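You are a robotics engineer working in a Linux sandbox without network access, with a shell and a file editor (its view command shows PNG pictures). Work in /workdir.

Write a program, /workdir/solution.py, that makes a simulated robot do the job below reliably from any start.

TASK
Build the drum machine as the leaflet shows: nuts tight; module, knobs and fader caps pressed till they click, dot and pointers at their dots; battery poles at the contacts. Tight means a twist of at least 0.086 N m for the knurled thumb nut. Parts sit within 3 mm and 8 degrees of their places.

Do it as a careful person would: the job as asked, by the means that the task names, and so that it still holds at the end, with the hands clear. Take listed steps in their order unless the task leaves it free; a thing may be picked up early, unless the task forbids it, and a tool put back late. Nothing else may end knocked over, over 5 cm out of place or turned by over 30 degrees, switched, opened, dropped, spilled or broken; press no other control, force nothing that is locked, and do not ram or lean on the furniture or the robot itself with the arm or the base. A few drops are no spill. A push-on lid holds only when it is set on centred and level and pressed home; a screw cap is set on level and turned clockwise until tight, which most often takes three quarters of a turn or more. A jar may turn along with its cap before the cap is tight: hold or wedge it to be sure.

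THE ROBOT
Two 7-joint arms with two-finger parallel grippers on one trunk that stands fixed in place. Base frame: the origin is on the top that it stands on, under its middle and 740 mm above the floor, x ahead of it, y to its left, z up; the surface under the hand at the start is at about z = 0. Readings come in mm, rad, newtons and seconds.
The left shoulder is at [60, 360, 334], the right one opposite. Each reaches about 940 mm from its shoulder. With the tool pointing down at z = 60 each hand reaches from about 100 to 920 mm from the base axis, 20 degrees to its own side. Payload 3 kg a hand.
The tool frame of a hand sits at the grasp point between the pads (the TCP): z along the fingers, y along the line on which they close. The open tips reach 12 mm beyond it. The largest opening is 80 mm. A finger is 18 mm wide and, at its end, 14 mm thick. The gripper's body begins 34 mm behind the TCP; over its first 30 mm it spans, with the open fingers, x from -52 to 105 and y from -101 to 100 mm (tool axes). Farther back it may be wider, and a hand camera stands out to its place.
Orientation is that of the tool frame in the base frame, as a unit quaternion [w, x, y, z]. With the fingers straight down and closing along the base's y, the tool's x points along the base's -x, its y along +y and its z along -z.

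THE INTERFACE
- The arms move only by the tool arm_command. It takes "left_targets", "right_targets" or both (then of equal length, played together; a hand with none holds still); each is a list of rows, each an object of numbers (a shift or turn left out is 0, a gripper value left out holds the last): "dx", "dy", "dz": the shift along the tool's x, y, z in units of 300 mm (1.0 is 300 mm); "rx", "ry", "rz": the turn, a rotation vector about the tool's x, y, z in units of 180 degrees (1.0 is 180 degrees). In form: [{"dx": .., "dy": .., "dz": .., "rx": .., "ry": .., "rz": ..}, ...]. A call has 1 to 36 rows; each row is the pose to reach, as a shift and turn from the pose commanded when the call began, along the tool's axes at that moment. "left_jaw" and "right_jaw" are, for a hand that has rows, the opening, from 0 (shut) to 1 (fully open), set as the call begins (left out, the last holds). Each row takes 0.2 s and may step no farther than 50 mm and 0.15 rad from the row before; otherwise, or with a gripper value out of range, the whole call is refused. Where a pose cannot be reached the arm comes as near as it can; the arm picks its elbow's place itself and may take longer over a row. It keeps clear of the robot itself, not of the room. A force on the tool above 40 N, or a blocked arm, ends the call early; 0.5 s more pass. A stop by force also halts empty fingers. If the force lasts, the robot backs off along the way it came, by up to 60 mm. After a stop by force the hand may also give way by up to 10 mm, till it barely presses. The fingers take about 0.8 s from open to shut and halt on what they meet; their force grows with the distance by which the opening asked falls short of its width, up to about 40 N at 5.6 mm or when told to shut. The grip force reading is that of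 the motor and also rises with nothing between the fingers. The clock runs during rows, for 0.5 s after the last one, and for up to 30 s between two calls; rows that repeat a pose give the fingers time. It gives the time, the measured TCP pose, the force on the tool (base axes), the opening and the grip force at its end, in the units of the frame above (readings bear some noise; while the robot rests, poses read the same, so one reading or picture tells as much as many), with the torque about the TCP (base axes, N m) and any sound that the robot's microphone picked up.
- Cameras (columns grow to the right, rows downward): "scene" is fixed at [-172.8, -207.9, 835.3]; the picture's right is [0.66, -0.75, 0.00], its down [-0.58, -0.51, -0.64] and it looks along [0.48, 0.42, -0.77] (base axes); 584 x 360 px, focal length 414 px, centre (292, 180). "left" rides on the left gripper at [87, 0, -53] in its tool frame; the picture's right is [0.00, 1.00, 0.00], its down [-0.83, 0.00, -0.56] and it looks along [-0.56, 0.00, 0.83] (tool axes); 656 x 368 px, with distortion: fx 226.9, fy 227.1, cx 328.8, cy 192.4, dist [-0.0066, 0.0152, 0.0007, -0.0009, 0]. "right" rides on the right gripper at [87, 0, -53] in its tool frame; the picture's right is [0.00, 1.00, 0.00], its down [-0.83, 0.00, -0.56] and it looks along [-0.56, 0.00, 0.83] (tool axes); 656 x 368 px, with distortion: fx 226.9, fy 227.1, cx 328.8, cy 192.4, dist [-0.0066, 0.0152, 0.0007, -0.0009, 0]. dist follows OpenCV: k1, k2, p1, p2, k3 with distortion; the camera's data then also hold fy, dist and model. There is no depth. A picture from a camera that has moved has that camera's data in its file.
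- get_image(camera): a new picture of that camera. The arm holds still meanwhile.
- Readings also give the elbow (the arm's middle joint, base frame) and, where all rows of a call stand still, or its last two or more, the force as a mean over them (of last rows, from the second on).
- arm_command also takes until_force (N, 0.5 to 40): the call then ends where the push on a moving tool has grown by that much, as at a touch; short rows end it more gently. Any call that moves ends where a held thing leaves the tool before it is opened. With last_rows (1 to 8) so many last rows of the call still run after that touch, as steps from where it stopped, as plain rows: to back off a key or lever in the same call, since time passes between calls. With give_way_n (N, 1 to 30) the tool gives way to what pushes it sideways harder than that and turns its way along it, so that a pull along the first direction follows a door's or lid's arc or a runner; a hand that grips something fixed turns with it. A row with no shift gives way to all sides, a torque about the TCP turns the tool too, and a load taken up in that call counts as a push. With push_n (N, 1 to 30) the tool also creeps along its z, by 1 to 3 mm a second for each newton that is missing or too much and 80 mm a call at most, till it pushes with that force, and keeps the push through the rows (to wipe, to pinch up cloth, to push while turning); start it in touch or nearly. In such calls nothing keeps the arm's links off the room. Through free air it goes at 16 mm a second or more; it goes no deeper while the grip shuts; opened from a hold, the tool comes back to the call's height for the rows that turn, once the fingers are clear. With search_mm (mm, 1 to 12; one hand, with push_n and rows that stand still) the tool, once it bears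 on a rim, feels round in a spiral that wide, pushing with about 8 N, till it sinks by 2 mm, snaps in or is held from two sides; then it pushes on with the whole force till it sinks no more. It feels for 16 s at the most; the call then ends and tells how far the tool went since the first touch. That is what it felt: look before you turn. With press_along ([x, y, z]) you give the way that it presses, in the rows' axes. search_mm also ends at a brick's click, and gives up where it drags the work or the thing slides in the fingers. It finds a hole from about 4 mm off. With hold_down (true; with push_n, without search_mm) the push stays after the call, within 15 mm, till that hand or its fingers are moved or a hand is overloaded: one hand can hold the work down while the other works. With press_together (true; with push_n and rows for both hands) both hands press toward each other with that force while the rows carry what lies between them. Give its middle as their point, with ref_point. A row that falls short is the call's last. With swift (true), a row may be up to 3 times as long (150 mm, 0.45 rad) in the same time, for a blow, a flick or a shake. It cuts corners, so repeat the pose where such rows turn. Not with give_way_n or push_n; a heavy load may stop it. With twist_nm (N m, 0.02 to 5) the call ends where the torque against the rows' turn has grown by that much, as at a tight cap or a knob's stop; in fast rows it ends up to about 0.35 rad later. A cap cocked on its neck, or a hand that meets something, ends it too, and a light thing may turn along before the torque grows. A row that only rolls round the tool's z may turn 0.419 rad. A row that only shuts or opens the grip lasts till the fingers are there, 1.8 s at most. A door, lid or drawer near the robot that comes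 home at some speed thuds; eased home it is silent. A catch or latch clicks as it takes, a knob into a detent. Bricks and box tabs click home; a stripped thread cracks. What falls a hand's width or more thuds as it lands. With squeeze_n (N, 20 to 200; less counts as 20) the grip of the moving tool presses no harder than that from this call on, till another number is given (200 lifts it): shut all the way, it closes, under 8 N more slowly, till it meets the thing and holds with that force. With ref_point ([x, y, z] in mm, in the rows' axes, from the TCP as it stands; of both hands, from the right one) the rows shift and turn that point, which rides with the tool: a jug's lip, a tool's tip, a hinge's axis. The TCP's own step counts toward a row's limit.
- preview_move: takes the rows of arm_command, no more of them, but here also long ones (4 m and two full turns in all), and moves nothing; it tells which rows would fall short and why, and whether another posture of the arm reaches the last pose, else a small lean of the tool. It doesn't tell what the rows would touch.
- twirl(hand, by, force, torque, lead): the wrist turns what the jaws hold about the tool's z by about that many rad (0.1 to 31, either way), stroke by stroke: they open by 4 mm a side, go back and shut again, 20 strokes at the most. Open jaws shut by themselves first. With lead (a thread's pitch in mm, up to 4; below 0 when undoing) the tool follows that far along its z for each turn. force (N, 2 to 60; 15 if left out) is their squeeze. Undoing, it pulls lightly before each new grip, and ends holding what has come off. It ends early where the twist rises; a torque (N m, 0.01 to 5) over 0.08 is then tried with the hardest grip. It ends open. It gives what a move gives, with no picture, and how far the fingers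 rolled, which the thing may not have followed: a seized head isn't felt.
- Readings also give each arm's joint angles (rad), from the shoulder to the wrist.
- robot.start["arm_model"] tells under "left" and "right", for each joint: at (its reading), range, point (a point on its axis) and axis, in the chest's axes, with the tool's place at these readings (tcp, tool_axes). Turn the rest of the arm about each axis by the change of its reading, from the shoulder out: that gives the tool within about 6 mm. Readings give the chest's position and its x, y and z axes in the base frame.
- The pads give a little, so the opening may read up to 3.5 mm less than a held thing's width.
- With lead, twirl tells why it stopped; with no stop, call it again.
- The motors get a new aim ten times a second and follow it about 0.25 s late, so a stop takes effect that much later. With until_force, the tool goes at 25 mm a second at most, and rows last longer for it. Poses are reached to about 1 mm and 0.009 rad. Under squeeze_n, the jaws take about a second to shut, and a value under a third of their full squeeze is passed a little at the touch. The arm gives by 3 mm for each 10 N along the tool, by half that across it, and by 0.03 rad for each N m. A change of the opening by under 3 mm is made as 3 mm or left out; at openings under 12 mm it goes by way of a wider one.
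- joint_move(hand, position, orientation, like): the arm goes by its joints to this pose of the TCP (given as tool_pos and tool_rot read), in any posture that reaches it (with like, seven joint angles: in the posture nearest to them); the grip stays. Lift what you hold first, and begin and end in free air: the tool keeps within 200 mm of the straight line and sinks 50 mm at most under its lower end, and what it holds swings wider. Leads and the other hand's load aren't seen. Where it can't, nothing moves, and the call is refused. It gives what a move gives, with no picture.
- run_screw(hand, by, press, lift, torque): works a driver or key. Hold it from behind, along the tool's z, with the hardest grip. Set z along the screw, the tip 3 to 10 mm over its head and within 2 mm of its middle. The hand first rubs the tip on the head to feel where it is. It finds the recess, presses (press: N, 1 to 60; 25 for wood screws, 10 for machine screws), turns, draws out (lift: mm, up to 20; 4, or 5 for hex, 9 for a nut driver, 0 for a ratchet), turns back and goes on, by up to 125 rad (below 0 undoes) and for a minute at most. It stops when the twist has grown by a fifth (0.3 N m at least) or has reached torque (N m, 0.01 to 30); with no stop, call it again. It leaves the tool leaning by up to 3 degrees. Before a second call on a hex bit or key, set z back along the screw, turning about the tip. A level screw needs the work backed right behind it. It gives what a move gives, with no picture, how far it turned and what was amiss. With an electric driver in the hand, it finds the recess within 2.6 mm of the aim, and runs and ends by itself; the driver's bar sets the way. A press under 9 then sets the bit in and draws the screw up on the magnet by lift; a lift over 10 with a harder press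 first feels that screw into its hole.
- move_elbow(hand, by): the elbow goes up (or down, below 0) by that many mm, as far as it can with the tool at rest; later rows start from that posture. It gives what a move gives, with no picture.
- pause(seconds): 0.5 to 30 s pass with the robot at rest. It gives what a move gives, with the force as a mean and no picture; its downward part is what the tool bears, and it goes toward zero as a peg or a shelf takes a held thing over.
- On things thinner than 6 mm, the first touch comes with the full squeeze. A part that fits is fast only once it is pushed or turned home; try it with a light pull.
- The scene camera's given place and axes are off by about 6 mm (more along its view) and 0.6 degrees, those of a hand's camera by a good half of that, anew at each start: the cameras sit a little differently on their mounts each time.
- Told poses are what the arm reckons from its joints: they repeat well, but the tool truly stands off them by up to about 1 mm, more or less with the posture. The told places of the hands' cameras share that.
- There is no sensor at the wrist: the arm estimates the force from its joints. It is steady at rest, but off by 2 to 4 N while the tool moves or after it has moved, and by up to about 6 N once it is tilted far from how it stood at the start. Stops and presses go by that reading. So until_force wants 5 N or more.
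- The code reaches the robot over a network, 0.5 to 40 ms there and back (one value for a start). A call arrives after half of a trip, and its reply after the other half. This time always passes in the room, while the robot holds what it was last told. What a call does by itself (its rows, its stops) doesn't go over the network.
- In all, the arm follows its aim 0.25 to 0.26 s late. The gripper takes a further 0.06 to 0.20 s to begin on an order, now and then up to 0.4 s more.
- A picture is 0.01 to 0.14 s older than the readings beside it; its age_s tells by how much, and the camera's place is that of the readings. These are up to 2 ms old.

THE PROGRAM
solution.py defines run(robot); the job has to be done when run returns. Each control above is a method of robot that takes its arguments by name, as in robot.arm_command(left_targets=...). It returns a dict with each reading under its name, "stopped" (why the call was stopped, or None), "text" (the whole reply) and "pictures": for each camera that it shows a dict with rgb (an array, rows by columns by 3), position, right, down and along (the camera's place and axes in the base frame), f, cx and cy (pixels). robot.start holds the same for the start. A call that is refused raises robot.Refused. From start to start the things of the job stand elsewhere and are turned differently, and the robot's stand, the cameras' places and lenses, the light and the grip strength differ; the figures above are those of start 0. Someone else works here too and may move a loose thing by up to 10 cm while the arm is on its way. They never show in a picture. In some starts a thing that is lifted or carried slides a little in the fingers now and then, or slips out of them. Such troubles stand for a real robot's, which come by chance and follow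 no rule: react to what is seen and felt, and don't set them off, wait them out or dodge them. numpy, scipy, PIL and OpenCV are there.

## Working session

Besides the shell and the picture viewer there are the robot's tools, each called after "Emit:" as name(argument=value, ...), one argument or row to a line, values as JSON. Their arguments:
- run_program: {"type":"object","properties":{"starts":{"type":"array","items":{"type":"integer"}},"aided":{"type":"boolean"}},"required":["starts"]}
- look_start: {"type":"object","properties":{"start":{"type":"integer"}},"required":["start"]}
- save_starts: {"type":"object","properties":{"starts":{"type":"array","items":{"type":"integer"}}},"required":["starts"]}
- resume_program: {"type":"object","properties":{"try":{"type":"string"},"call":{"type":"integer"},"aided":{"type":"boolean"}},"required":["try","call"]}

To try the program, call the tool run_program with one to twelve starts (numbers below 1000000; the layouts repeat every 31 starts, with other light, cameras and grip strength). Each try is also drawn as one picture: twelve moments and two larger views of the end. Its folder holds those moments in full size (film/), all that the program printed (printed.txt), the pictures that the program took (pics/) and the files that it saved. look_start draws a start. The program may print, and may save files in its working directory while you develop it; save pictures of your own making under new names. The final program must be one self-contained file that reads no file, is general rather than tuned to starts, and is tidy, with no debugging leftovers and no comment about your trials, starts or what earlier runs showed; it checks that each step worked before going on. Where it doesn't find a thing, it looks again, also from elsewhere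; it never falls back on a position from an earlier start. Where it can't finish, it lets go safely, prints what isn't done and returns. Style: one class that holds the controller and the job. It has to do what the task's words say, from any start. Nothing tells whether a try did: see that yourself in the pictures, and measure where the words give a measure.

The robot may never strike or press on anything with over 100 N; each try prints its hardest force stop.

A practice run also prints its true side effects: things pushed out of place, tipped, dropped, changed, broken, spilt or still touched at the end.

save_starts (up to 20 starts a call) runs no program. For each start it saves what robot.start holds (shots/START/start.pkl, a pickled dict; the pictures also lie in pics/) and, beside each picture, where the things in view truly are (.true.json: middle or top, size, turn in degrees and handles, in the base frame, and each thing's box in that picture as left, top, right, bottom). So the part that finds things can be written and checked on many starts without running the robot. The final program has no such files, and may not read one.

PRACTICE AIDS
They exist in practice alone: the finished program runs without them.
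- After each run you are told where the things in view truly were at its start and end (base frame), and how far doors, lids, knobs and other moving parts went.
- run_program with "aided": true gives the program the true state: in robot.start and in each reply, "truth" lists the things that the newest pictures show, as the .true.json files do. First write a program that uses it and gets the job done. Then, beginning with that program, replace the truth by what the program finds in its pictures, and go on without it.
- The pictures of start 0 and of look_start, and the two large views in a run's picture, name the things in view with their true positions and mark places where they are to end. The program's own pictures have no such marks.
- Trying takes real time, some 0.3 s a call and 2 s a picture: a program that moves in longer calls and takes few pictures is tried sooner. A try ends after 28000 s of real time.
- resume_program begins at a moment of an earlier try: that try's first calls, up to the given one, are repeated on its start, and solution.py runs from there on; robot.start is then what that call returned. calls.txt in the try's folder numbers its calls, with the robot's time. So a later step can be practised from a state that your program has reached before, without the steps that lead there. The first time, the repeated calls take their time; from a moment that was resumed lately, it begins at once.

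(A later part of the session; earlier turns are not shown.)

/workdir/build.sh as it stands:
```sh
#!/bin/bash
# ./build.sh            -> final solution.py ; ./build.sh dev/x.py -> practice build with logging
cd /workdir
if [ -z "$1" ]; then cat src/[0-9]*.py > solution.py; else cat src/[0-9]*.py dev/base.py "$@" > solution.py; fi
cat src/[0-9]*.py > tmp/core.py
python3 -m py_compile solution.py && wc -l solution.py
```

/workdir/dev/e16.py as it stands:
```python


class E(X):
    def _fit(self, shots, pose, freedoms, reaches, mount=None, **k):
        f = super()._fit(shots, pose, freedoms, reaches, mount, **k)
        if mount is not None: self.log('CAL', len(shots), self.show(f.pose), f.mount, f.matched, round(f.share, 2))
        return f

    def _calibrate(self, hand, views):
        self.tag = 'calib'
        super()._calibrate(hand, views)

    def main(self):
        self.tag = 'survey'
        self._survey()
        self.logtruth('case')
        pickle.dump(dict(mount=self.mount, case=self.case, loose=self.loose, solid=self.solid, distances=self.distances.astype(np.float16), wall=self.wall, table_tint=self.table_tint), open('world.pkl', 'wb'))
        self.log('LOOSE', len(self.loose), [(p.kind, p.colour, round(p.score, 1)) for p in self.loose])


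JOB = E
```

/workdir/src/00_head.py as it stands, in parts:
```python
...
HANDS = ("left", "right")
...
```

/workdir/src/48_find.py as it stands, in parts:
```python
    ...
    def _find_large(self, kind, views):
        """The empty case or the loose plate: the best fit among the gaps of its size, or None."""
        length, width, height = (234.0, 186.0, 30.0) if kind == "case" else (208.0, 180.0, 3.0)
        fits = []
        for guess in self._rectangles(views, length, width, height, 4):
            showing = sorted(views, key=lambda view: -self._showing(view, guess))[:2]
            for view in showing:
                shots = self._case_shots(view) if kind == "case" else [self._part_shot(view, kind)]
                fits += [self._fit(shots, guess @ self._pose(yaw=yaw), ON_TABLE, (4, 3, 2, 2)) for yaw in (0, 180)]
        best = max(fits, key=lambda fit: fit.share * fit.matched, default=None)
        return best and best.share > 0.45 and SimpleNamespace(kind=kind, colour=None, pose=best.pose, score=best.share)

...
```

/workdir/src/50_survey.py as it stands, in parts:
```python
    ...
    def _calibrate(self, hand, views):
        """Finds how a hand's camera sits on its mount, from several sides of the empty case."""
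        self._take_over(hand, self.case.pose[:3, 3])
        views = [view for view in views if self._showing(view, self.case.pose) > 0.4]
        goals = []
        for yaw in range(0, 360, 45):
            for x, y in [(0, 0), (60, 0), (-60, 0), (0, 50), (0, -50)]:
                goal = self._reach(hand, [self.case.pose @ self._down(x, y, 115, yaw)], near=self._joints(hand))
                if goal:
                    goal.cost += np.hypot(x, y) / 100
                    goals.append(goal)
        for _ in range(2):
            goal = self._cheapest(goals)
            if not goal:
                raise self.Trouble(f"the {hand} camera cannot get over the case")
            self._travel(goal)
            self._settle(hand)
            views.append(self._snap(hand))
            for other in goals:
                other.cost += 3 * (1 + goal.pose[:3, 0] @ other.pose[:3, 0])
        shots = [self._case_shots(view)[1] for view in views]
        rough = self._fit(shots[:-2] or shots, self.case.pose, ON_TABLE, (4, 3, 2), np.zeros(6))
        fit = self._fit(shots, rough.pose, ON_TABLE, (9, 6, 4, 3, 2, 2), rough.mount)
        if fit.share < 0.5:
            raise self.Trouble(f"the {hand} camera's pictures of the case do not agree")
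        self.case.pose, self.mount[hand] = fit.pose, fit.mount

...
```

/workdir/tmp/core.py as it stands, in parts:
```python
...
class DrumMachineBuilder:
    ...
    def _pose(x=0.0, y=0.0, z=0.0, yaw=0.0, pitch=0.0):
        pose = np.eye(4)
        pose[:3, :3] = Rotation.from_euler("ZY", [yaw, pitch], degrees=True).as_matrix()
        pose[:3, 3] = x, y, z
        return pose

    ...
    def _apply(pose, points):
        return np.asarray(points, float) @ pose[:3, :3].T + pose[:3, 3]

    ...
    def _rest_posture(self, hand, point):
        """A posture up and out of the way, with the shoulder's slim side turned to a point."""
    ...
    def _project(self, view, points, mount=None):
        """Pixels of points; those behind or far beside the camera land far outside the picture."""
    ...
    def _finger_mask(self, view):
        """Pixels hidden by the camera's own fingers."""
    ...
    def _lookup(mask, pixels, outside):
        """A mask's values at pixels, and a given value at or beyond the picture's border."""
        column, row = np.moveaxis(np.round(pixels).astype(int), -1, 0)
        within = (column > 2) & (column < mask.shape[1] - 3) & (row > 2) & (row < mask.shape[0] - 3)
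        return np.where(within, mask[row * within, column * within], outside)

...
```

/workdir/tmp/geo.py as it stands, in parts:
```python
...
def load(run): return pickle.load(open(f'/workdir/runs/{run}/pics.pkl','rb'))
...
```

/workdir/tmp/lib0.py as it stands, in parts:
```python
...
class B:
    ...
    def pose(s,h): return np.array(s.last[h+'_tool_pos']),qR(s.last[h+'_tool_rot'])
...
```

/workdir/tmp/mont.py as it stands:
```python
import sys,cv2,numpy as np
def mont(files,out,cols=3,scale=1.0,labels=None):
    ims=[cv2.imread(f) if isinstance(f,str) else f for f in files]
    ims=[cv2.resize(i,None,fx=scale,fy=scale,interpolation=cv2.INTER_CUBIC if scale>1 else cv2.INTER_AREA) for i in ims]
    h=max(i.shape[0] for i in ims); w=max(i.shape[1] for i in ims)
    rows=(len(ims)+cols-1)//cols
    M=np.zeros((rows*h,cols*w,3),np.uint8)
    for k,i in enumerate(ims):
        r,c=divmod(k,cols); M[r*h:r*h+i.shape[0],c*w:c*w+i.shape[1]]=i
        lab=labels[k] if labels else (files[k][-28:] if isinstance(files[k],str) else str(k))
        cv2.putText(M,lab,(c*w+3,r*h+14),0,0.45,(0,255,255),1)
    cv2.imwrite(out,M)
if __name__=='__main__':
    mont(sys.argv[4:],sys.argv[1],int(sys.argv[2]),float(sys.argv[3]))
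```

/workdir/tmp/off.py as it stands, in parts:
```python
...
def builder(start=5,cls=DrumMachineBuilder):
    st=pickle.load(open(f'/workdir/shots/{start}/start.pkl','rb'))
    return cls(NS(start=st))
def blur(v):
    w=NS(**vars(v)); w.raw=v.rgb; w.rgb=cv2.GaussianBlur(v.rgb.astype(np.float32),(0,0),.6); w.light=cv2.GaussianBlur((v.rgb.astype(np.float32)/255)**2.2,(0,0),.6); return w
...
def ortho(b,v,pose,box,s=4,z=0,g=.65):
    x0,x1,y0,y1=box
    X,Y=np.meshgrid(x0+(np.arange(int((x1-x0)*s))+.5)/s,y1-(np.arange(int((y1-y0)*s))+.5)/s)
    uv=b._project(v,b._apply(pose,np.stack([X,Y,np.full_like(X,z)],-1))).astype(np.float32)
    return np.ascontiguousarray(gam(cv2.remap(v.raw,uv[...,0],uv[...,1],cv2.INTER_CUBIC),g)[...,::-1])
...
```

```bash
cd /workdir && for s in 0 1 7 8; do grep -E "CAL|TRUTH|real|REFUS|STOP|Trace|Error" runs/027_start$s/log.txt | cut -c1-200; grep LOOSE runs/027_start$s/log.txt | cut -c1-9; done; cd tmp; python3 t22.py 27 0 1 7 8 | sed 's/ extra:([^)]*)\[[^]]*\]0\.[0-6]//g'
```

```text
CAL 2 [319.32 286.31   0.  ] y-89.8 t0.0 [ 0.52 -0.39  1.37 -0.35 -0.16 -0.05] 121 0.23
CAL 4 [320.62 280.42   0.  ] y-90.2 t0.0 [ 1.16  1.41 -3.77 -0.17 -0.06  0.38] 993 0.9
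CAL 3 [318.97 280.18   0.  ] y-90.0 t0.0 [-2.43  5.32  1.21 -0.4  -0.05 -0.16] 784 0.94
CAL 5 [319.18 280.63   0.  ] y-90.1 t0.0 [-2.9   3.64  0.87 -0.55  0.04 -0.07] 1234 0.9
    TRUTH drum machine case [320.0, 281.0, 26.0] -90.0 0 [0.0, 52.0]
real time 85 cpu 9 calls 51
LOOSE 19 
CAL 4 [319.17  85.75   0.  ] y-90.1 t0.0 [-0.55  0.76 -2.98 -0.07  0.11 -0.16] 982 0.93
CAL 6 [319.36  85.79   0.  ] y-90.1 t0.0 [-1.27  0.46 -3.2  -0.11  0.17 -0.15] 1498 0.92
CAL 2 [320.85  85.21   0.  ] y-89.8 t0.0 [  1.06  -3.12 -13.49   0.35   0.37  -0.23] 534 0.92
CAL 4 [319.95  84.7    0.  ] y-89.8 t0.0 [ -1.43  -5.99 -13.27   0.03   0.53  -0.22] 1057 0.91
    TRUTH drum machine case [320.0, 85.0, 26.0] -90.0 0 [0.0, 52.0]
real time 82 cpu 8 calls 48
LOOSE 19 
CAL 2 [318.02 166.33   0.  ] y-90.3 t0.0 [ 3.11 -0.25 -3.16  0.06 -0.44 -0.46] 324 0.56
CAL 4 [318.25 166.53   0.  ] y-90.8 t0.0 [  1.89   2.13 -10.6   -0.1    0.23   0.18] 1066 0.92
CAL 2 [321.36 167.49   0.  ] y-90.5 t0.0 [-1.54  2.32 -1.46 -0.14  0.12 -0.61] 546 0.97
CAL 4 [319.48 166.36   0.  ] y-90.6 t0.0 [-4.49  0.55 -1.74 -0.29  0.21 -0.4 ] 1054 0.92
    TRUTH drum machine case [319.0, 167.0, 26.0] -91.0 0 [0.0, 52.0]
real time 83 cpu 9 calls 51
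LOOSE 19 
CAL 4 [314.64 -88.75   0.  ] y-91.1 t0.0 [ 1.49  1.16  5.02  0.09 -0.19  0.24] 1097 0.96
CAL 6 [314.31 -88.82   0.  ] y-91.1 t0.0 [ 2.66  2.05  4.66  0.24 -0.35  0.22] 1625 0.94
CAL 2 [315.81 -89.13   0.  ] y-90.8 t0.0 [ 0.83  0.15 -1.37 -0.52  0.24  0.73] 524 0.95
CAL 4 [312.94 -88.14   0.  ] y-91.0 t0.0 [ 0.06 -3.9  -0.45 -0.74  0.2   0.84] 1024 0.91
    TRUTH drum machine case [314.0, -88.0, 26.0] -91.0 0 [0.0, 52.0]
real time 84 cpu 8 calls 49
LOOSE 19 
s0 t1.8/1.4 case(8, 0)0.96 plate(10, -1)1.00 unk:knob[364. -38.]4.5 off:pad(7, -2) extra:('pad', 'yellow')[ 424. -320.]1.6 extra:('pad', 'yellow')[ 309. -569.]1.5 unk:knob[292.  95.]1.3 extra:('pad', 'yellow')[ 425. -461.]1.2 low1.3 carve1.5 wall750.0
s1 t1.8/1.3 case(1, 0)0.72 MISSING unk:knob[ 380. -250.]5.6 off:module(9, -4) extra:('pad', 'yellow')[ 303. -411.]1.0 extra:('pad', 'yellow')[ 303. -336.]0.8 low1.8 carve1.5 wall740.0
s7 t1.6/1.3 case(2, 0)0.97 MISSING off:battery(7, 176) unk:knob[439. -11.]2.9 extra:('pad', 'yellow')[ 307. -672.]1.5 extra:('pad', 'yellow')[ 423. -420.]1.5 off:knob(9, -6) extra:('pad', 'yellow')[ 424. -564.]1.3 extra:('cap', 'orange')[ 238. -231.]0.7 MISS('knob', 'black') low1.4 carve1.1 wall745.0
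s8 t1.7/1.3 case(3, 0)0.87 plate(5, 1)1.00 unk:knob[ 419. -463.]4.8 extra:('pad', 'yellow')[ 430. -736.]0.9 extra:('pad', 'yellow')[ 417. -890.]0.8 extra:('pad', 'yellow')[ 303. -996.]0.8 extra:('pad', 'yellow')[ 314. -548.]0.7 low1.7 carve1.5 wall745.0
```

View /workdir/tmp/a.png

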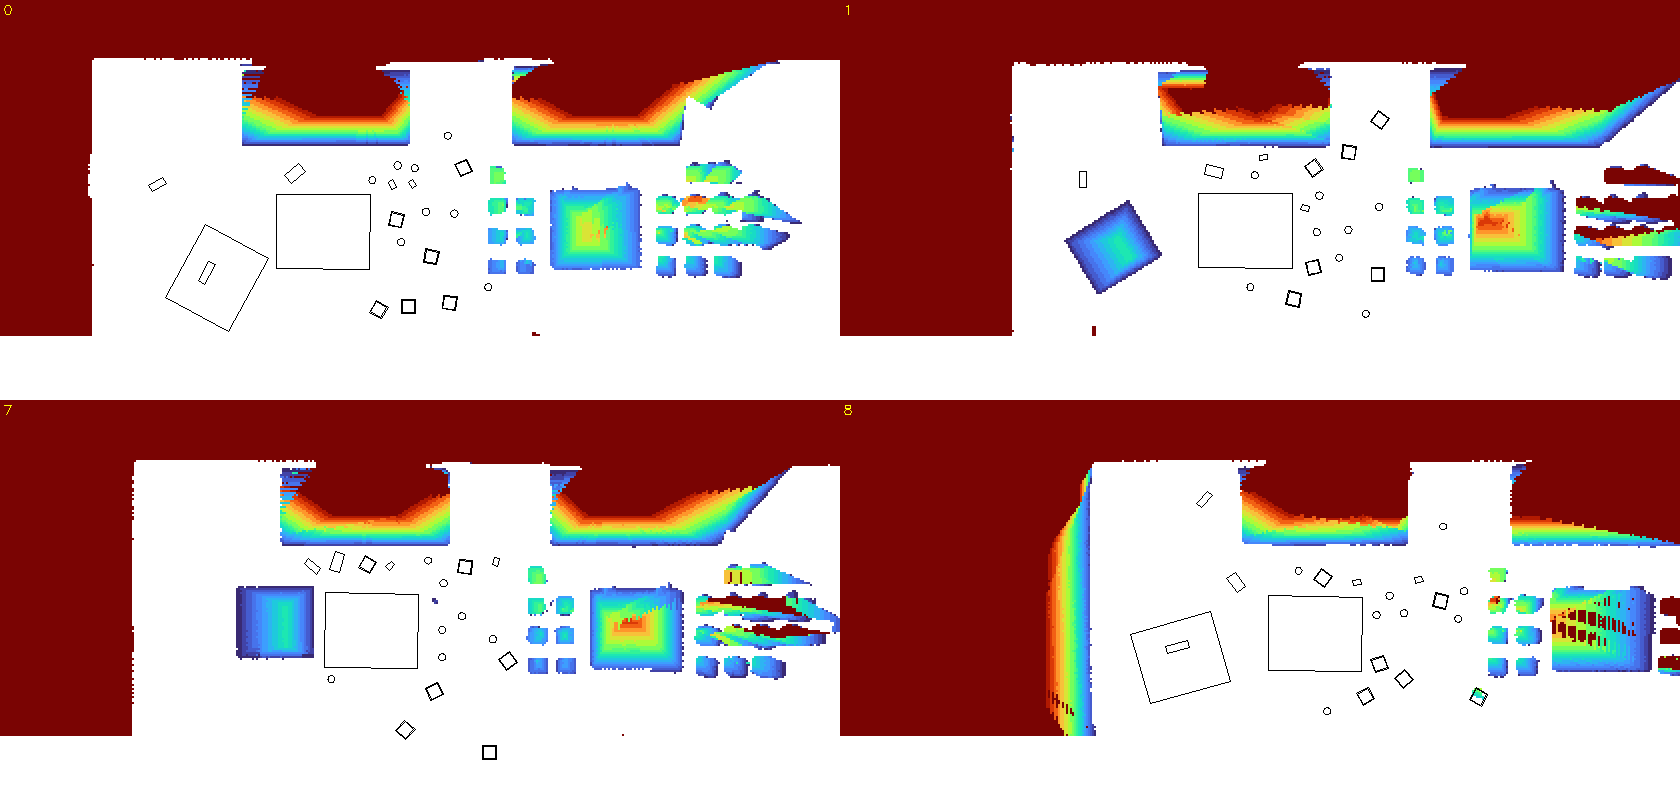

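```bash
cd /workdir && sed -i 's/ON_TABLE, (4, 3, 2, 2)) for yaw in (0, 180)/ON_TABLE, (7, 5, 3, 2, 2)) for yaw in (0, 180)/' src/48_find.py && sed -i 's/ON_TABLE, (4, 3, 2), np.zeros(6))/ON_TABLE, (7, 5, 3, 2), np.zeros(6))/; s/ON_TABLE, (9, 6, 4, 3, 2, 2), rough.mount/ON_TABLE, (12, 8, 6, 4, 3, 2, 2), rough.mount/' src/50_survey.py && ./build.sh dev/xlib.py dev/e16.py
```

```text
1193 solution.py
```

Emit:
run_program(
  starts=[2,3,4,5,6,9,10,11,12,13,14,15],
  aided=true,
)

```text
start 2: the program ran to its end; ended at 91 s after 51 calls; force stops 0; side effects: none; picture: runs/028_start2/film.png
truly, at the start (base frame, mm): drum machine case middle [320.0, 285.0, 26.0], turned -90.0 degrees; square battery middle [466.0, 277.0, 9.0], turned -26.0 degrees; red drum pad middle [480.0, -2.0, 9.0], turned -119.0 degrees; blue drum pad middle [133.0, 79.0, 9.0], turned 62.0 degrees; yellow drum pad middle [109.0, 195.0, 9.0], turned -173.0 degrees; blue drum pad middle [333.0, 44.0, 9.0], turned 121.0 degrees; yellow drum pad middle [198.0, 127.0, 9.0], turned 163.0 degrees; red drum pad middle [488.0, 209.0, 9.0], turned 108.0 degrees; face plate middle [171.0, 625.0, 9.0], turned 91.0 degrees; sound module middle [438.0, 534.0, 8.0], turned -94.0 degrees; knurled thumb nut middle [186.0, 197.0, 6.0], turned -57.0 degrees; knurled thumb nut middle [596.0, 23.0, 6.0], turned -39.0 degrees; knurled thumb nut middle [504.0, 126.0, 6.0], turned 87.0 degrees; knurled thumb nut middle [188.0, 239.0, 6.0], turned -163.0 degrees; black pointer knob middle [395.0, 124.0, 9.0], turned -80.0 degrees; teal pointer knob middle [360.0, -9.0, 9.0], turned 43.0 degrees
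truly, at the end (base frame, mm): drum machine case middle [320.0, 285.0, 26.0], turned -90.0 degrees; square battery middle [466.0, 277.0, 9.0], turned -26.0 degrees; red drum pad middle [480.0, -2.0, 9.0], turned -119.0 degrees; blue drum pad middle [133.0, 79.0, 9.0], turned 62.0 degrees; yellow drum pad middle [109.0, 195.0, 9.0], turned -173.0 degrees; blue drum pad middle [333.0, 44.0, 9.0], turned 121.0 degrees; yellow drum pad middle [198.0, 127.0, 9.0], turned 163.0 degrees; red drum pad middle [488.0, 209.0, 9.0], turned 108.0 degrees; face plate middle [171.0, 625.0, 9.0], turned 91.0 degrees; knurled thumb nut middle [186.0, 197.0, 6.0], turned -57.0 degrees; knurled thumb nut middle [596.0, 23.0, 6.0], turned -39.0 degrees; knurled thumb nut middle [504.0, 126.0, 6.0], turned 87.0 degrees; knurled thumb nut middle [188.0, 239.0, 6.0], turned -163.0 degrees; black pointer knob middle [395.0, 124.0, 9.0], turned -80.0 degrees; teal pointer knob middle [360.0, -9.0, 9.0], turned 43.0 degrees; black pointer knob middle [427.0, 63.0, 9.0], turned -79.0 degrees

start 3: the program ran to its end; ended at 82 s after 48 calls; force stops 0; side effects: none; picture: runs/028_start3/film.png
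truly, at the start (base frame, mm): drum machine case middle [317.0, 93.0, 26.0], turned -90.0 degrees; square battery middle [462.0, 131.0, 9.0], turned 164.0 degrees; red drum pad middle [169.0, -135.0, 9.0], turned -28.0 degrees; blue drum pad middle [155.0, -27.0, 9.0], turned -72.0 degrees; yellow drum pad middle [160.0, -234.0, 9.0], turned -104.0 degrees; blue drum pad middle [236.0, -68.0, 9.0], turned -81.0 degrees; yellow drum pad middle [373.0, -200.0, 9.0], turned -69.0 degrees; red drum pad middle [483.0, -172.0, 9.0], turned -142.0 degrees; face plate middle [352.0, 349.0, 9.0], turned -88.0 degrees; sound module middle [538.0, 371.0, 8.0], turned -19.0 degrees; knurled thumb nut middle [298.0, -210.0, 6.0], turned -11.0 degrees; knurled thumb nut middle [215.0, -201.0, 6.0], turned -104.0 degrees; knurled thumb nut middle [340.0, -107.0, 6.0], turned -28.0 degrees; knurled thumb nut middle [106.0, -128.0, 6.0], turned -45.0 degrees; black pointer knob middle [448.0, 44.0, 9.0], turned -145.0 degrees; teal pointer knob middle [482.0, -112.0, 9.0], turned -87.0 degrees
truly, at the end (base frame, mm): drum machine case middle [317.0, 93.0, 26.0], turned -90.0 degrees; square battery middle [462.0, 131.0, 9.0], turned 164.0 degrees; red drum pad middle [169.0, -135.0, 9.0], turned -28.0 degrees; blue drum pad middle [155.0, -27.0, 9.0], turned -72.0 degrees; yellow drum pad middle [160.0, -234.0, 9.0], turned -104.0 degrees; blue drum pad middle [236.0, -68.0, 9.0], turned -81.0 degrees; yellow drum pad middle [373.0, -200.0, 9.0], turned -69.0 degrees; red drum pad middle [483.0, -172.0, 9.0], turned -142.0 degrees; face plate middle [352.0, 349.0, 9.0], turned -88.0 degrees; knurled thumb nut middle [298.0, -210.0, 6.0], turned -11.0 degrees; knurled thumb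 nut middle [215.0, -201.0, 6.0], turned -104.0 degrees; knurled thumb nut middle [340.0, -107.0, 6.0], turned -28.0 degrees; knurled thumb nut middle [106.0, -128.0, 6.0], turned -45.0 degrees; teal pointer knob middle [482.0, -112.0, 9.0], turned -87.0 degrees; black pointer knob middle [282.0, -141.0, 9.0], turned -124.0 degrees; teal pointer knob middle [415.0, -272.0, 9.0], turned -93.0 degrees

start 4: the program ran to its end; ended at 86 s after 49 calls; force stops 0; side effects: none; picture: runs/028_start4/film.png
truly, at the start (base frame, mm): drum machine case middle [270.0, 88.0, 26.0], turned -172.0 degrees; square battery middle [437.0, 1.0, 9.0], turned 78.0 degrees; red drum pad middle [264.0, -168.0, 9.0], turned -47.0 degrees; blue drum pad middle [213.0, -261.0, 9.0], turned 173.0 degrees; yellow drum pad middle [333.0, -274.0, 9.0], turned 108.0 degrees; blue drum pad middle [236.0, -61.0, 9.0], turned -136.0 degrees; yellow drum pad middle [457.0, -88.0, 9.0], turned 179.0 degrees; red drum pad middle [47.0, -89.0, 9.0], turned 93.0 degrees; face plate middle [284.0, 375.0, 9.0], turned -139.0 degrees; sound module middle [462.0, 438.0, 8.0], turned 120.0 degrees; knurled thumb nut middle [523.0, -252.0, 6.0], turned -16.0 degrees; knurled thumb nut middle [128.0, -76.0, 6.0], turned -29.0 degrees; knurled thumb nut middle [101.0, -183.0, 6.0], turned 170.0 degrees; knurled thumb nut middle [347.0, -169.0, 6.0], turned 88.0 degrees; black pointer knob middle [335.0, -116.0, 9.0], turned 5.0 degrees; teal pointer knob middle [441.0, -194.0, 9.0], turned -66.0 degrees
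truly, at the end (base frame, mm): drum machine case middle [270.0, 88.0, 26.0], turned -172.0 degrees; square battery middle [437.0, 1.0, 9.0], turned 78.0 degrees; red drum pad middle [264.0, -168.0, 9.0], turned -47.0 degrees; blue drum pad middle [213.0, -261.0, 9.0], turned 173.0 degrees; yellow drum pad middle [333.0, -274.0, 9.0], turned 108.0 degrees; blue drum pad middle [236.0, -61.0, 9.0], turned -136.0 degrees; yellow drum pad middle [457.0, -88.0, 9.0], turned 179.0 degrees; red drum pad middle [47.0, -89.0, 9.0], turned 93.0 degrees; face plate middle [284.0, 375.0, 9.0], turned -139.0 degrees; knurled thumb nut middle [523.0, -252.0, 6.0], turned -16.0 degrees; knurled thumb nut middle [128.0, -76.0, 6.0], turned -29.0 degrees; knurled thumb nut middle [101.0, -183.0, 6.0], turned 170.0 degrees; knurled thumb nut middle [347.0, -169.0, 6.0], turned 88.0 degrees; black pointer knob middle [335.0, -116.0, 9.0], turned 5.0 degrees; teal pointer knob middle [441.0, -194.0, 9.0], turned -66.0 degrees; black pointer knob middle [400.0, -160.0, 9.0], turned -63.0 degrees

start 5: the program ran to its end; ended at 83 s after 48 calls; force stops 0; side effects: none; picture: runs/028_start5/film.png
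truly, at the start (base frame, mm): drum machine case middle [310.0, 31.0, 26.0], turned -90.0 degrees; square battery middle [477.0, 198.0, 9.0], turned 57.0 degrees; red drum pad middle [259.0, -200.0, 9.0], turned -8.0 degrees; blue drum pad middle [153.0, -231.0, 9.0], turned 45.0 degrees; yellow drum pad middle [148.0, -18.0, 9.0], turned 89.0 degrees; blue drum pad middle [235.0, -140.0, 9.0], turned 112.0 degrees; yellow drum pad middle [344.0, -243.0, 9.0], turned -2.0 degrees; red drum pad middle [527.0, -225.0, 9.0], turned 11.0 degrees; face plate middle [275.0, 324.0, 9.0], turned -35.0 degrees; sound module middle [539.0, 363.0, 8.0], turned -86.0 degrees; knurled thumb nut middle [315.0, -161.0, 6.0], turned 88.0 degrees; knurled thumb nut middle [536.0, -362.0, 6.0], turned 61.0 degrees; knurled thumb nut middle [281.0, -261.0, 6.0], turned 92.0 degrees; knurled thumb nut middle [375.0, -163.0, 6.0], turned 127.0 degrees; black pointer knob middle [481.0, 4.0, 9.0], turned 19.0 degrees; teal pointer knob middle [451.0, -274.0, 9.0], turned 102.0 degrees
truly, at the end (base frame, mm): drum machine case middle [310.0, 31.0, 26.0], turned -90.0 degrees; square battery middle [477.0, 198.0, 9.0], turned 57.0 degrees; red drum pad middle [259.0, -200.0, 9.0], turned -8.0 degrees; blue drum pad middle [153.0, -231.0, 9.0], turned 45.0 degrees; yellow drum pad middle [148.0, -18.0, 9.0], turned 89.0 degrees; blue drum pad middle [235.0, -140.0, 9.0], turned 112.0 degrees; yellow drum pad middle [344.0, -243.0, 9.0], turned -2.0 degrees; red drum pad middle [527.0, -225.0, 9.0], turned 11.0 degrees; face plate middle [275.0, 324.0, 9.0], turned -35.0 degrees; knurled thumb nut middle [315.0, -161.0, 6.0], turned 88.0 degrees; knurled thumb nut middle [536.0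, -362.0, 6.0], turned 61.0 degrees; knurled thumb nut middle [281.0, -261.0, 6.0], turned 92.0 degrees; knurled thumb nut middle [375.0, -163.0, 6.0], turned 127.0 degrees; teal pointer knob middle [451.0, -274.0, 9.0], turned 102.0 degrees; teal pointer knob middle [485.0, -330.0, 9.0], turned -20.0 degrees; fader cap middle [423.0, -154.0, 7.0], turned -64.0 degrees

start 6: the program ran to its end; ended at 89 s after 50 calls; force stops 0; side effects: none; picture: runs/028_start6/film.png
truly, at the start (base frame, mm): drum machine case middle [231.0, 91.0, 26.0], turned 4.0 degrees; square battery middle [567.0, 396.0, 9.0], turned 139.0 degrees; red drum pad middle [137.0, -128.0, 9.0], turned 112.0 degrees; blue drum pad middle [177.0, -301.0, 9.0], turned -71.0 degrees; yellow drum pad middle [174.0, -195.0, 9.0], turned -161.0 degrees; blue drum pad middle [233.0, -103.0, 9.0], turned 148.0 degrees; yellow drum pad middle [314.0, -72.0, 9.0], turned 168.0 degrees; red drum pad middle [326.0, -261.0, 9.0], turned 63.0 degrees; face plate middle [361.0, 446.0, 9.0], turned 148.0 degrees; sound module middle [484.0, 111.0, 8.0], turned 28.0 degrees; knurled thumb nut middle [427.0, 217.0, 6.0], turned -93.0 degrees; knurled thumb nut middle [306.0, 248.0, 6.0], turned 63.0 degrees; knurled thumb nut middle [301.0, -207.0, 6.0], turned 47.0 degrees; knurled thumb nut middle [421.0, 119.0, 6.0], turned -149.0 degrees; black pointer knob middle [288.0, -129.0, 9.0], turned -122.0 degrees; teal pointer knob middle [398.0, -200.0, 9.0], turned 126.0 degrees
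truly, at the end (base frame, mm): drum machine case middle [231.0, 91.0, 26.0], turned 4.0 degrees; red drum pad middle [137.0, -128.0, 9.0], turned 112.0 degrees; blue drum pad middle [177.0, -301.0, 9.0], turned -71.0 degrees; yellow drum pad middle [174.0, -195.0, 9.0], turned -161.0 degrees; blue drum pad middle [233.0, -103.0, 9.0], turned 148.0 degrees; red drum pad middle [326.0, -261.0, 9.0], turned 63.0 degrees; face plate middle [361.0, 446.0, 9.0], turned 148.0 degrees; sound module middle [484.0, 111.0, 8.0], turned 28.0 degrees; knurled thumb nut middle [427.0, 217.0, 6.0], turned -93.0 degrees; knurled thumb nut middle [306.0, 248.0, 6.0], turned 63.0 degrees; knurled thumb nut middle [301.0, -207.0, 6.0], turned 47.0 degrees; knurled thumb nut middle [421.0, 119.0, 6.0], turned -149.0 degrees; black pointer knob middle [288.0, -129.0, 9.0], turned -122.0 degrees; teal pointer knob middle [398.0, -200.0, 9.0], turned 126.0 degrees; teal pointer knob middle [425.0, -119.0, 9.0], turned -79.0 degrees; fader cap middle [492.0, -138.0, 7.0], turned 35.0 degrees

start 9: the program ran to its end; ended at 88 s after 50 calls; force stops 0; side effects: none; picture: runs/028_start9/film.png
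truly, at the start (base frame, mm): drum machine case middle [209.0, 112.0, 26.0], turned -148.0 degrees; square battery middle [422.0, 185.0, 9.0], turned 164.0 degrees; red drum pad middle [280.0, -73.0, 9.0], turned -117.0 degrees; blue drum pad middle [380.0, -237.0, 9.0], turned 146.0 degrees; yellow drum pad middle [220.0, -171.0, 9.0], turned 123.0 degrees; blue drum pad middle [410.0, -23.0, 9.0], turned 33.0 degrees; yellow drum pad middle [108.0, -91.0, 9.0], turned 40.0 degrees; red drum pad middle [416.0, 103.0, 9.0], turned -23.0 degrees; face plate middle [254.0, 414.0, 9.0], turned -128.0 degrees; sound module middle [470.0, 370.0, 8.0], turned -143.0 degrees; knurled thumb nut middle [500.0, -261.0, 6.0], turned -118.0 degrees; knurled thumb nut middle [254.0, -270.0, 6.0], turned 23.0 degrees; knurled thumb nut middle [165.0, -202.0, 6.0], turned -30.0 degrees; knurled thumb nut middle [587.0, -115.0, 6.0], turned 64.0 degrees; black pointer knob middle [299.0, -143.0, 9.0], turned -57.0 degrees; teal pointer knob middle [446.0, -79.0, 9.0], turned -73.0 degrees
truly, at the end (base frame, mm): drum machine case middle [209.0, 112.0, 26.0], turned -148.0 degrees; square battery middle [422.0, 185.0, 9.0], turned 164.0 degrees; red drum pad middle [280.0, -73.0, 9.0], turned -117.0 degrees; blue drum pad middle [380.0, -237.0, 9.0], turned 146.0 degrees; yellow drum pad middle [220.0, -171.0, 9.0], turned 123.0 degrees; blue drum pad middle [410.0, -23.0, 9.0], turned 33.0 degrees; yellow drum pad middle [108.0, -91.0, 9.0], turned 40.0 degrees; red drum pad middle [416.0, 103.0, 9.0], turned -23.0 degrees; face plate middle [254.0, 414.0, 9.0], turned -128.0 degrees; sound module middle [470.0, 370.0, 8.0], turned -143.0 degrees; knurled thumb nut middle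 [500.0, -261.0, 6.0], turned -118.0 degrees; knurled thumb nut middle [254.0, -270.0, 6.0], turned 23.0 degrees; knurled thumb nut middle [165.0, -202.0, 6.0], turned -30.0 degrees; knurled thumb nut middle [587.0, -115.0, 6.0], turned 64.0 degrees; black pointer knob middle [299.0, -143.0, 9.0], turned -57.0 degrees; teal pointer knob middle [446.0, -79.0, 9.0], turned -73.0 degrees

start 10: the program ran to its end; ended at 93 s after 51 calls; force stops 0; side effects: none; picture: runs/028_start10/film.png
truly, at the start (base frame, mm): drum machine case middle [320.0, 285.0, 26.0], turned -90.0 degrees; square battery middle [523.0, 607.0, 9.0], turned -30.0 degrees; red drum pad middle [310.0, 64.0, 9.0], turned -24.0 degrees; blue drum pad middle [74.0, 154.0, 9.0], turned -9.0 degrees; yellow drum pad middle [154.0, 107.0, 9.0], turned -3.0 degrees; blue drum pad middle [218.0, -43.0, 9.0], turned 171.0 degrees; yellow drum pad middle [159.0, 187.0, 9.0], turned -73.0 degrees; red drum pad middle [489.0, 322.0, 9.0], turned 159.0 degrees; face plate middle [240.0, 569.0, 9.0], turned 141.0 degrees; sound module middle [417.0, 488.0, 8.0], turned 105.0 degrees; knurled thumb nut middle [452.0, -86.0, 6.0], turned -156.0 degrees; knurled thumb nut middle [373.0, 135.0, 6.0], turned -78.0 degrees; knurled thumb nut middle [268.0, -62.0, 6.0], turned -179.0 degrees; knurled thumb nut middle [511.0, -7.0, 6.0], turned 6.0 degrees; black pointer knob middle [465.0, 199.0, 9.0], turned -71.0 degrees; teal pointer knob middle [378.0, 47.0, 9.0], turned 33.0 degrees
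truly, at the end (base frame, mm): drum machine case middle [320.0, 285.0, 26.0], turned -90.0 degrees; red drum pad middle [310.0, 64.0, 9.0], turned -24.0 degrees; blue drum pad middle [74.0, 154.0, 9.0], turned -9.0 degrees; yellow drum pad middle [154.0, 107.0, 9.0], turned -3.0 degrees; blue drum pad middle [218.0, -43.0, 9.0], turned 171.0 degrees; yellow drum pad middle [159.0, 187.0, 9.0], turned -73.0 degrees; red drum pad middle [489.0, 322.0, 9.0], turned 159.0 degrees; face plate middle [240.0, 569.0, 9.0], turned 141.0 degrees; sound module middle [417.0, 488.0, 8.0], turned 105.0 degrees; knurled thumb nut middle [452.0, -86.0, 6.0], turned -156.0 degrees; knurled thumb nut middle [373.0, 135.0, 6.0], turned -78.0 degrees; knurled thumb nut middle [268.0, -62.0, 6.0], turned -179.0 degrees; knurled thumb nut middle [511.0, -7.0, 6.0], turned 6.0 degrees; black pointer knob middle [465.0, 199.0, 9.0], turned -71.0 degrees; teal pointer knob middle [378.0, 47.0, 9.0], turned 33.0 degrees; black pointer knob middle [493.0, 91.0, 9.0], turned -81.0 degrees

start 11: the program ran to its end; ended at 89 s after 48 calls; force stops 0; side effects: none; picture: runs/028_start11/film.png
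truly, at the start (base frame, mm): drum machine case middle [312.0, 97.0, 26.0], turned -91.0 degrees; square battery middle [456.0, 81.0, 9.0], turned 28.0 degrees; red drum pad middle [80.0, 50.0, 9.0], turned 129.0 degrees; blue drum pad middle [489.0, -142.0, 9.0], turned 99.0 degrees; yellow drum pad middle [292.0, -180.0, 9.0], turned -108.0 degrees; blue drum pad middle [232.0, -100.0, 9.0], turned 154.0 degrees; yellow drum pad middle [93.0, -72.0, 9.0], turned 83.0 degrees; red drum pad middle [628.0, -180.0, 9.0], turned -76.0 degrees; face plate middle [391.0, 353.0, 9.0], turned 3.0 degrees; sound module middle [466.0, 143.0, 8.0], turned 172.0 degrees; knurled thumb nut middle [179.0, 169.0, 6.0], turned 147.0 degrees; knurled thumb nut middle [430.0, -61.0, 6.0], turned -84.0 degrees; knurled thumb nut middle [234.0, -224.0, 6.0], turned -130.0 degrees; knurled thumb nut middle [538.0, -325.0, 6.0], turned 169.0 degrees; black pointer knob middle [341.0, -83.0, 9.0], turned 22.0 degrees; teal pointer knob middle [363.0, -202.0, 9.0], turned -13.0 degrees
truly, at the end (base frame, mm): drum machine case middle [312.0, 97.0, 26.0], turned -91.0 degrees; square battery middle [456.0, 81.0, 9.0], turned 28.0 degrees; red drum pad middle [80.0, 50.0, 9.0], turned 129.0 degrees; blue drum pad middle [489.0, -142.0, 9.0], turned 99.0 degrees; yellow drum pad middle [292.0, -180.0, 9.0], turned -108.0 degrees; blue drum pad middle [232.0, -100.0, 9.0], turned 154.0 degrees; yellow drum pad middle [93.0, -72.0, 9.0], turned 83.0 degrees; red drum pad middle [628.0, -180.0, 9.0], turned -76.0 degrees; face plate middle [391.0, 353.0, 9.0], turned 3.0 degrees; sound module middle [466.0, 143.0, 8.0], turned 172.0 degrees; knurled thumb nut middle [179.0, 169.0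, 6.0], turned 147.0 degrees; knurled thumb nut middle [430.0, -61.0, 6.0], turned -84.0 degrees; knurled thumb nut middle [234.0, -224.0, 6.0], turned -130.0 degrees; knurled thumb nut middle [538.0, -325.0, 6.0], turned 169.0 degrees; black pointer knob middle [341.0, -83.0, 9.0], turned 22.0 degrees; teal pointer knob middle [363.0, -202.0, 9.0], turned -13.0 degrees

start 12: the program ran to its end; ended at 91 s after 51 calls; force stops 0; side effects: none; picture: runs/028_start12/film.png
truly, at the start (base frame, mm): drum machine case middle [322.0, 281.0, 26.0], turned -89.0 degrees; square battery middle [399.0, 456.0, 9.0], turned -95.0 degrees; red drum pad middle [173.0, 254.0, 9.0], turned -140.0 degrees; blue drum pad middle [365.0, -80.0, 9.0], turned 96.0 degrees; yellow drum pad middle [225.0, 121.0, 9.0], turned -179.0 degrees; blue drum pad middle [81.0, -18.0, 9.0], turned 151.0 degrees; yellow drum pad middle [112.0, -96.0, 9.0], turned -6.0 degrees; red drum pad middle [464.0, 302.0, 9.0], turned -11.0 degrees; face plate middle [242.0, 544.0, 9.0], turned -6.0 degrees; sound module middle [479.0, 481.0, 8.0], turned 85.0 degrees; knurled thumb nut middle [228.0, 60.0, 6.0], turned -50.0 degrees; knurled thumb nut middle [524.0, -33.0, 6.0], turned -134.0 degrees; knurled thumb nut middle [185.0, 77.0, 6.0], turned 92.0 degrees; knurled thumb nut middle [176.0, 132.0, 6.0], turned -121.0 degrees; black pointer knob middle [324.0, 122.0, 9.0], turned -49.0 degrees; teal pointer knob middle [281.0, 59.0, 9.0], turned -123.0 degrees
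truly, at the end (base frame, mm): drum machine case middle [322.0, 281.0, 26.0], turned -89.0 degrees; square battery middle [399.0, 456.0, 9.0], turned -95.0 degrees; red drum pad middle [173.0, 254.0, 9.0], turned -140.0 degrees; blue drum pad middle [365.0, -80.0, 9.0], turned 96.0 degrees; yellow drum pad middle [225.0, 121.0, 9.0], turned -179.0 degrees; blue drum pad middle [81.0, -18.0, 9.0], turned 151.0 degrees; yellow drum pad middle [112.0, -96.0, 9.0], turned -6.0 degrees; red drum pad middle [464.0, 302.0, 9.0], turned -11.0 degrees; face plate middle [242.0, 544.0, 9.0], turned -6.0 degrees; sound module middle [479.0, 481.0, 8.0], turned 85.0 degrees; knurled thumb nut middle [228.0, 60.0, 6.0], turned -50.0 degrees; knurled thumb nut middle [524.0, -33.0, 6.0], turned -134.0 degrees; knurled thumb nut middle [185.0, 77.0, 6.0], turned 92.0 degrees; knurled thumb nut middle [176.0, 132.0, 6.0], turned -121.0 degrees; black pointer knob middle [324.0, 122.0, 9.0], turned -49.0 degrees; teal pointer knob middle [281.0, 59.0, 9.0], turned -123.0 degrees

start 13: the program ran to its end; ended at 84 s after 48 calls; force stops 0; side effects: none; picture: runs/028_start13/film.png
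truly, at the start (base frame, mm): drum machine case middle [302.0, 85.0, 26.0], turned -93.0 degrees; square battery middle [454.0, 369.0, 9.0], turned -50.0 degrees; red drum pad middle [127.0, 8.0, 9.0], turned -91.0 degrees; blue drum pad middle [291.0, -98.0, 9.0], turned 172.0 degrees; yellow drum pad middle [172.0, -177.0, 9.0], turned -73.0 degrees; blue drum pad middle [582.0, -155.0, 9.0], turned 83.0 degrees; yellow drum pad middle [481.0, -13.0, 9.0], turned -101.0 degrees; red drum pad middle [472.0, 161.0, 9.0], turned -167.0 degrees; face plate middle [273.0, 419.0, 9.0], turned -138.0 degrees; sound module middle [445.0, 245.0, 8.0], turned -1.0 degrees; knurled thumb nut middle [495.0, 108.0, 6.0], turned -173.0 degrees; knurled thumb nut middle [242.0, -80.0, 6.0], turned -9.0 degrees; knurled thumb nut middle [352.0, -200.0, 6.0], turned 118.0 degrees; knurled thumb nut middle [270.0, -147.0, 6.0], turned 170.0 degrees; black pointer knob middle [405.0, -89.0, 9.0], turned 46.0 degrees; teal pointer knob middle [341.0, -113.0, 9.0], turned 23.0 degrees
truly, at the end (base frame, mm): drum machine case middle [302.0, 85.0, 26.0], turned -93.0 degrees; square battery middle [454.0, 369.0, 9.0], turned -50.0 degrees; red drum pad middle [127.0, 8.0, 9.0], turned -91.0 degrees; blue drum pad middle [291.0, -98.0, 9.0], turned 172.0 degrees; yellow drum pad middle [172.0, -177.0, 9.0], turned -73.0 degrees; blue drum pad middle [582.0, -155.0, 9.0], turned 83.0 degrees; yellow drum pad middle [481.0, -13.0, 9.0], turned -101.0 degrees; red drum pad middle [472.0, 161.0, 9.0], turned -167.0 degrees; face plate middle [273.0, 419.0, 9.0], turned -138.0 degrees; sound module middle [445.0, 245.0, 8.0], turned -1.0 degrees; knurled thumb nut middle [495.0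, 108.0, 6.0], turned -173.0 degrees; knurled thumb nut middle [242.0, -80.0, 6.0], turned -9.0 degrees; knurled thumb nut middle [352.0, -200.0, 6.0], turned 118.0 degrees; knurled thumb nut middle [270.0, -147.0, 6.0], turned 170.0 degrees; black pointer knob middle [405.0, -89.0, 9.0], turned 46.0 degrees; teal pointer knob middle [341.0, -113.0, 9.0], turned 23.0 degrees

start 14: the program ran to its end; ended at 85 s after 49 calls; force stops 0; side effects: none; picture: runs/028_start14/film.png
truly, at the start (base frame, mm): drum machine case middle [316.0, 106.0, 26.0], turned -90.0 degrees; square battery middle [468.0, 41.0, 9.0], turned 26.0 degrees; red drum pad middle [489.0, 173.0, 9.0], turned -105.0 degrees; blue drum pad middle [468.0, -28.0, 9.0], turned 24.0 degrees; yellow drum pad middle [235.0, -116.0, 9.0], turned -80.0 degrees; blue drum pad middle [317.0, -92.0, 9.0], turned 36.0 degrees; face plate middle [360.0, 488.0, 9.0], turned 67.0 degrees; sound module middle [482.0, 282.0, 8.0], turned -9.0 degrees; knurled thumb nut middle [440.0, 193.0, 6.0], turned 79.0 degrees; knurled thumb nut middle [250.0, -199.0, 6.0], turned -172.0 degrees; knurled thumb nut middle [512.0, -291.0, 6.0], turned -83.0 degrees; knurled thumb nut middle [559.0, -233.0, 6.0], turned 180.0 degrees; black pointer knob middle [370.0, -88.0, 9.0], turned -144.0 degrees; teal pointer knob middle [333.0, -150.0, 9.0], turned -24.0 degrees; black pointer knob middle [412.0, -137.0, 9.0], turned -69.0 degrees; teal pointer knob middle [351.0, -219.0, 9.0], turned -139.0 degrees
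truly, at the end (base frame, mm): drum machine case middle [316.0, 106.0, 26.0], turned -90.0 degrees; square battery middle [468.0, 41.0, 9.0], turned 26.0 degrees; red drum pad middle [489.0, 173.0, 9.0], turned -105.0 degrees; blue drum pad middle [468.0, -28.0, 9.0], turned 24.0 degrees; yellow drum pad middle [235.0, -116.0, 9.0], turned -80.0 degrees; blue drum pad middle [317.0, -92.0, 9.0], turned 36.0 degrees; red drum pad middle [166.0, 92.0, 9.0], turned 56.0 degrees; face plate middle [360.0, 488.0, 9.0], turned 67.0 degrees; sound module middle [482.0, 282.0, 8.0], turned -9.0 degrees; knurled thumb nut middle [440.0, 193.0, 6.0], turned 79.0 degrees; knurled thumb nut middle [559.0, -233.0, 6.0], turned 180.0 degrees; black pointer knob middle [370.0, -88.0, 9.0], turned -144.0 degrees; teal pointer knob middle [333.0, -150.0, 9.0], turned -24.0 degrees; black pointer knob middle [412.0, -137.0, 9.0], turned -69.0 degrees; teal pointer knob middle [351.0, -219.0, 9.0], turned -139.0 degrees; fader cap middle [419.0, -67.0, 7.0], turned -170.0 degrees

start 15: the program ran to its end; ended at 85 s after 48 calls; force stops 0; side effects: none; picture: runs/028_start15/film.png
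truly, at the start (base frame, mm): drum machine case middle [307.0, 95.0, 26.0], turned -90.0 degrees; square battery middle [451.0, 267.0, 9.0], turned -38.0 degrees; red drum pad middle [358.0, -73.0, 9.0], turned 113.0 degrees; blue drum pad middle [483.0, -173.0, 9.0], turned -80.0 degrees; yellow drum pad middle [191.0, -89.0, 9.0], turned -99.0 degrees; blue drum pad middle [113.0, -211.0, 9.0], turned -172.0 degrees; yellow drum pad middle [445.0, 132.0, 9.0], turned -104.0 degrees; red drum pad middle [126.0, 34.0, 9.0], turned -49.0 degrees; face plate middle [289.0, 390.0, 9.0], turned 84.0 degrees; sound module middle [442.0, 362.0, 8.0], turned 86.0 degrees; knurled thumb nut middle [210.0, -149.0, 6.0], turned -117.0 degrees; knurled thumb nut middle [383.0, -263.0, 6.0], turned 138.0 degrees; knurled thumb nut middle [605.0, -278.0, 6.0], turned -87.0 degrees; knurled thumb nut middle [449.0, -235.0, 6.0], turned 31.0 degrees; black pointer knob middle [493.0, -76.0, 9.0], turned 149.0 degrees; teal pointer knob middle [418.0, -64.0, 9.0], turned -117.0 degrees
truly, at the end (base frame, mm): drum machine case middle [307.0, 95.0, 26.0], turned -90.0 degrees; square battery middle [451.0, 267.0, 9.0], turned -38.0 degrees; red drum pad middle [358.0, -73.0, 9.0], turned 113.0 degrees; blue drum pad middle [483.0, -173.0, 9.0], turned -80.0 degrees; yellow drum pad middle [191.0, -89.0, 9.0], turned -99.0 degrees; blue drum pad middle [113.0, -211.0, 9.0], turned -172.0 degrees; yellow drum pad middle [445.0, 132.0, 9.0], turned -104.0 degrees; red drum pad middle [126.0, 34.0, 9.0], turned -49.0 degrees; face plate middle [289.0, 390.0, 9.0], turned 84.0 degrees; sound module middle [442.0, 362.0, 8.0], turned 86.0 degrees; knurled thumb nut middle [210.0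, -149.0, 6.0], turned -117.0 degrees; knurled thumb nut middle [383.0, -263.0, 6.0], turned 138.0 degrees; knurled thumb nut middle [605.0, -278.0, 6.0], turned -87.0 degrees; knurled thumb nut middle [449.0, -235.0, 6.0], turned 31.0 degrees; black pointer knob middle [493.0, -76.0, 9.0], turned 149.0 degrees; teal pointer knob middle [418.0, -64.0, 9.0], turned -117.0 degrees
```

```bash
cd /workdir
for s in runs/028_*; do grep -E "REFUS|STOP|Trace|Error" $s/log.txt | cut -c1-200; echo -n "$(grep LOOSE $s/log.txt | cut -c1-9) $(grep CAL $s/log.txt | awk '{print $NF}' | paste -sd' ') | "; done; cd tmp; cat >> off.py <<'E'
import glob
def world(s):
    d=sorted(glob.glob(f'/workdir/runs/0[23][07-9]_start{s}/world.pkl'))[-1]
    b=builder(s); vars(b).update(pickle.load(open(d,'rb'))); b.distances=b.distances.astype(np.float32)
    V=[blur(v) for v in pickle.load(open(d.replace('world','pics'),'rb'))]
    b.state=dict(b.state)
    for h in HANDS: b.state[h+'_joint angles']=(b._rest_posture(h,b.case.pose[:3,3])*b.arms[h].signs).tolist()
    return b,V
E
cat > t23.py <<'E'
from off import *
ims=[]
for s in range(16):
    b,V=world(s)
    C=[v for v in V if v.tag=='calib']
    row=[]
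    for x in (-87,87):
        v=max(C,key=lambda v:-abs(b._apply(np.linalg.inv(b.case.pose),v.centre)[1])-.3*abs(b._apply(np.linalg.inv(b.case.pose),v.centre)[0]-x)-200*b._lookup(b._finger_mask(v),b._project(v,b._apply(b.case.pose,[(x,y,49) for y in (-13,0,12)])),True).any())
        im=ortho(b,v,b.case.pose,(x-12,x+12,-30,30),2,49,.8)
        y=12 if x>0 else -13; cv2.rectangle(im,(24-5,60-2*y-8),(24+4,60-2*y+7),(0,0,255),1)
        row.append(im)
    # leaflet, panel FROM ABOVE: rectify the sloping sheet
    H=b.solid[0]; ys=np.flatnonzero(H[int((570+100)/5)])*5-1000; ys=ys[abs(ys-b.case.pose[1,3])<330]
    runs_=np.split(ys,np.flatnonzero(np.diff(ys)>10)+1); y0=max(runs_,key=len)[0]
    P=b._pose(532,y0,0,-90)@np.array([[1,0,0,0],[0,np.cos(1.107),-np.sin(1.107),0],[0,np.sin(1.107),np.cos(1.107),0],[0,0,0,1]])
    pts=b._apply(P,[(x,y,0) for x in (-130,-70,-10) for y in (10,50,90)])
    v=max(V,key=lambda v:(~b._lookup(b._finger_mask(v),b._project(v,pts),True)).sum()+2*((v.centre-pts[4])@P[:3,2])/np.linalg.norm(v.centre-pts[4])-np.linalg.norm(v.centre-pts[4])/400)
    row.append(ortho(b,v,P,(-145,-5,0,80),1.5,0,.9))
    ims.append(np.hstack(row))
mont(ims,'a.png',4,1.25)
E
python3 t23.py
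```

```text
LOOSE 19  0.94 0.91 0.93 0.91 | LOOSE 19  0.94 0.91 0.95 0.92 | LOOSE 19  0.94 0.92 0.95 0.91 | LOOSE 19  0.96 0.93 0.93 0.91 | LOOSE 19  0.95 0.92 0.96 0.93 | LOOSE 19  0.94 0.92 0.94 0.91 | LOOSE 19  0.93 0.91 0.95 0.92 | LOOSE 19  0.94 0.91 0.96 0.92 | LOOSE 19  0.95 0.93 0.95 0.9 | LOOSE 19  0.94 0.91 0.95 0.92 | LOOSE 18  0.96 0.92 0.96 0.92 | LOOSE 19  0.93 0.91 0.96 0.91 | 
```

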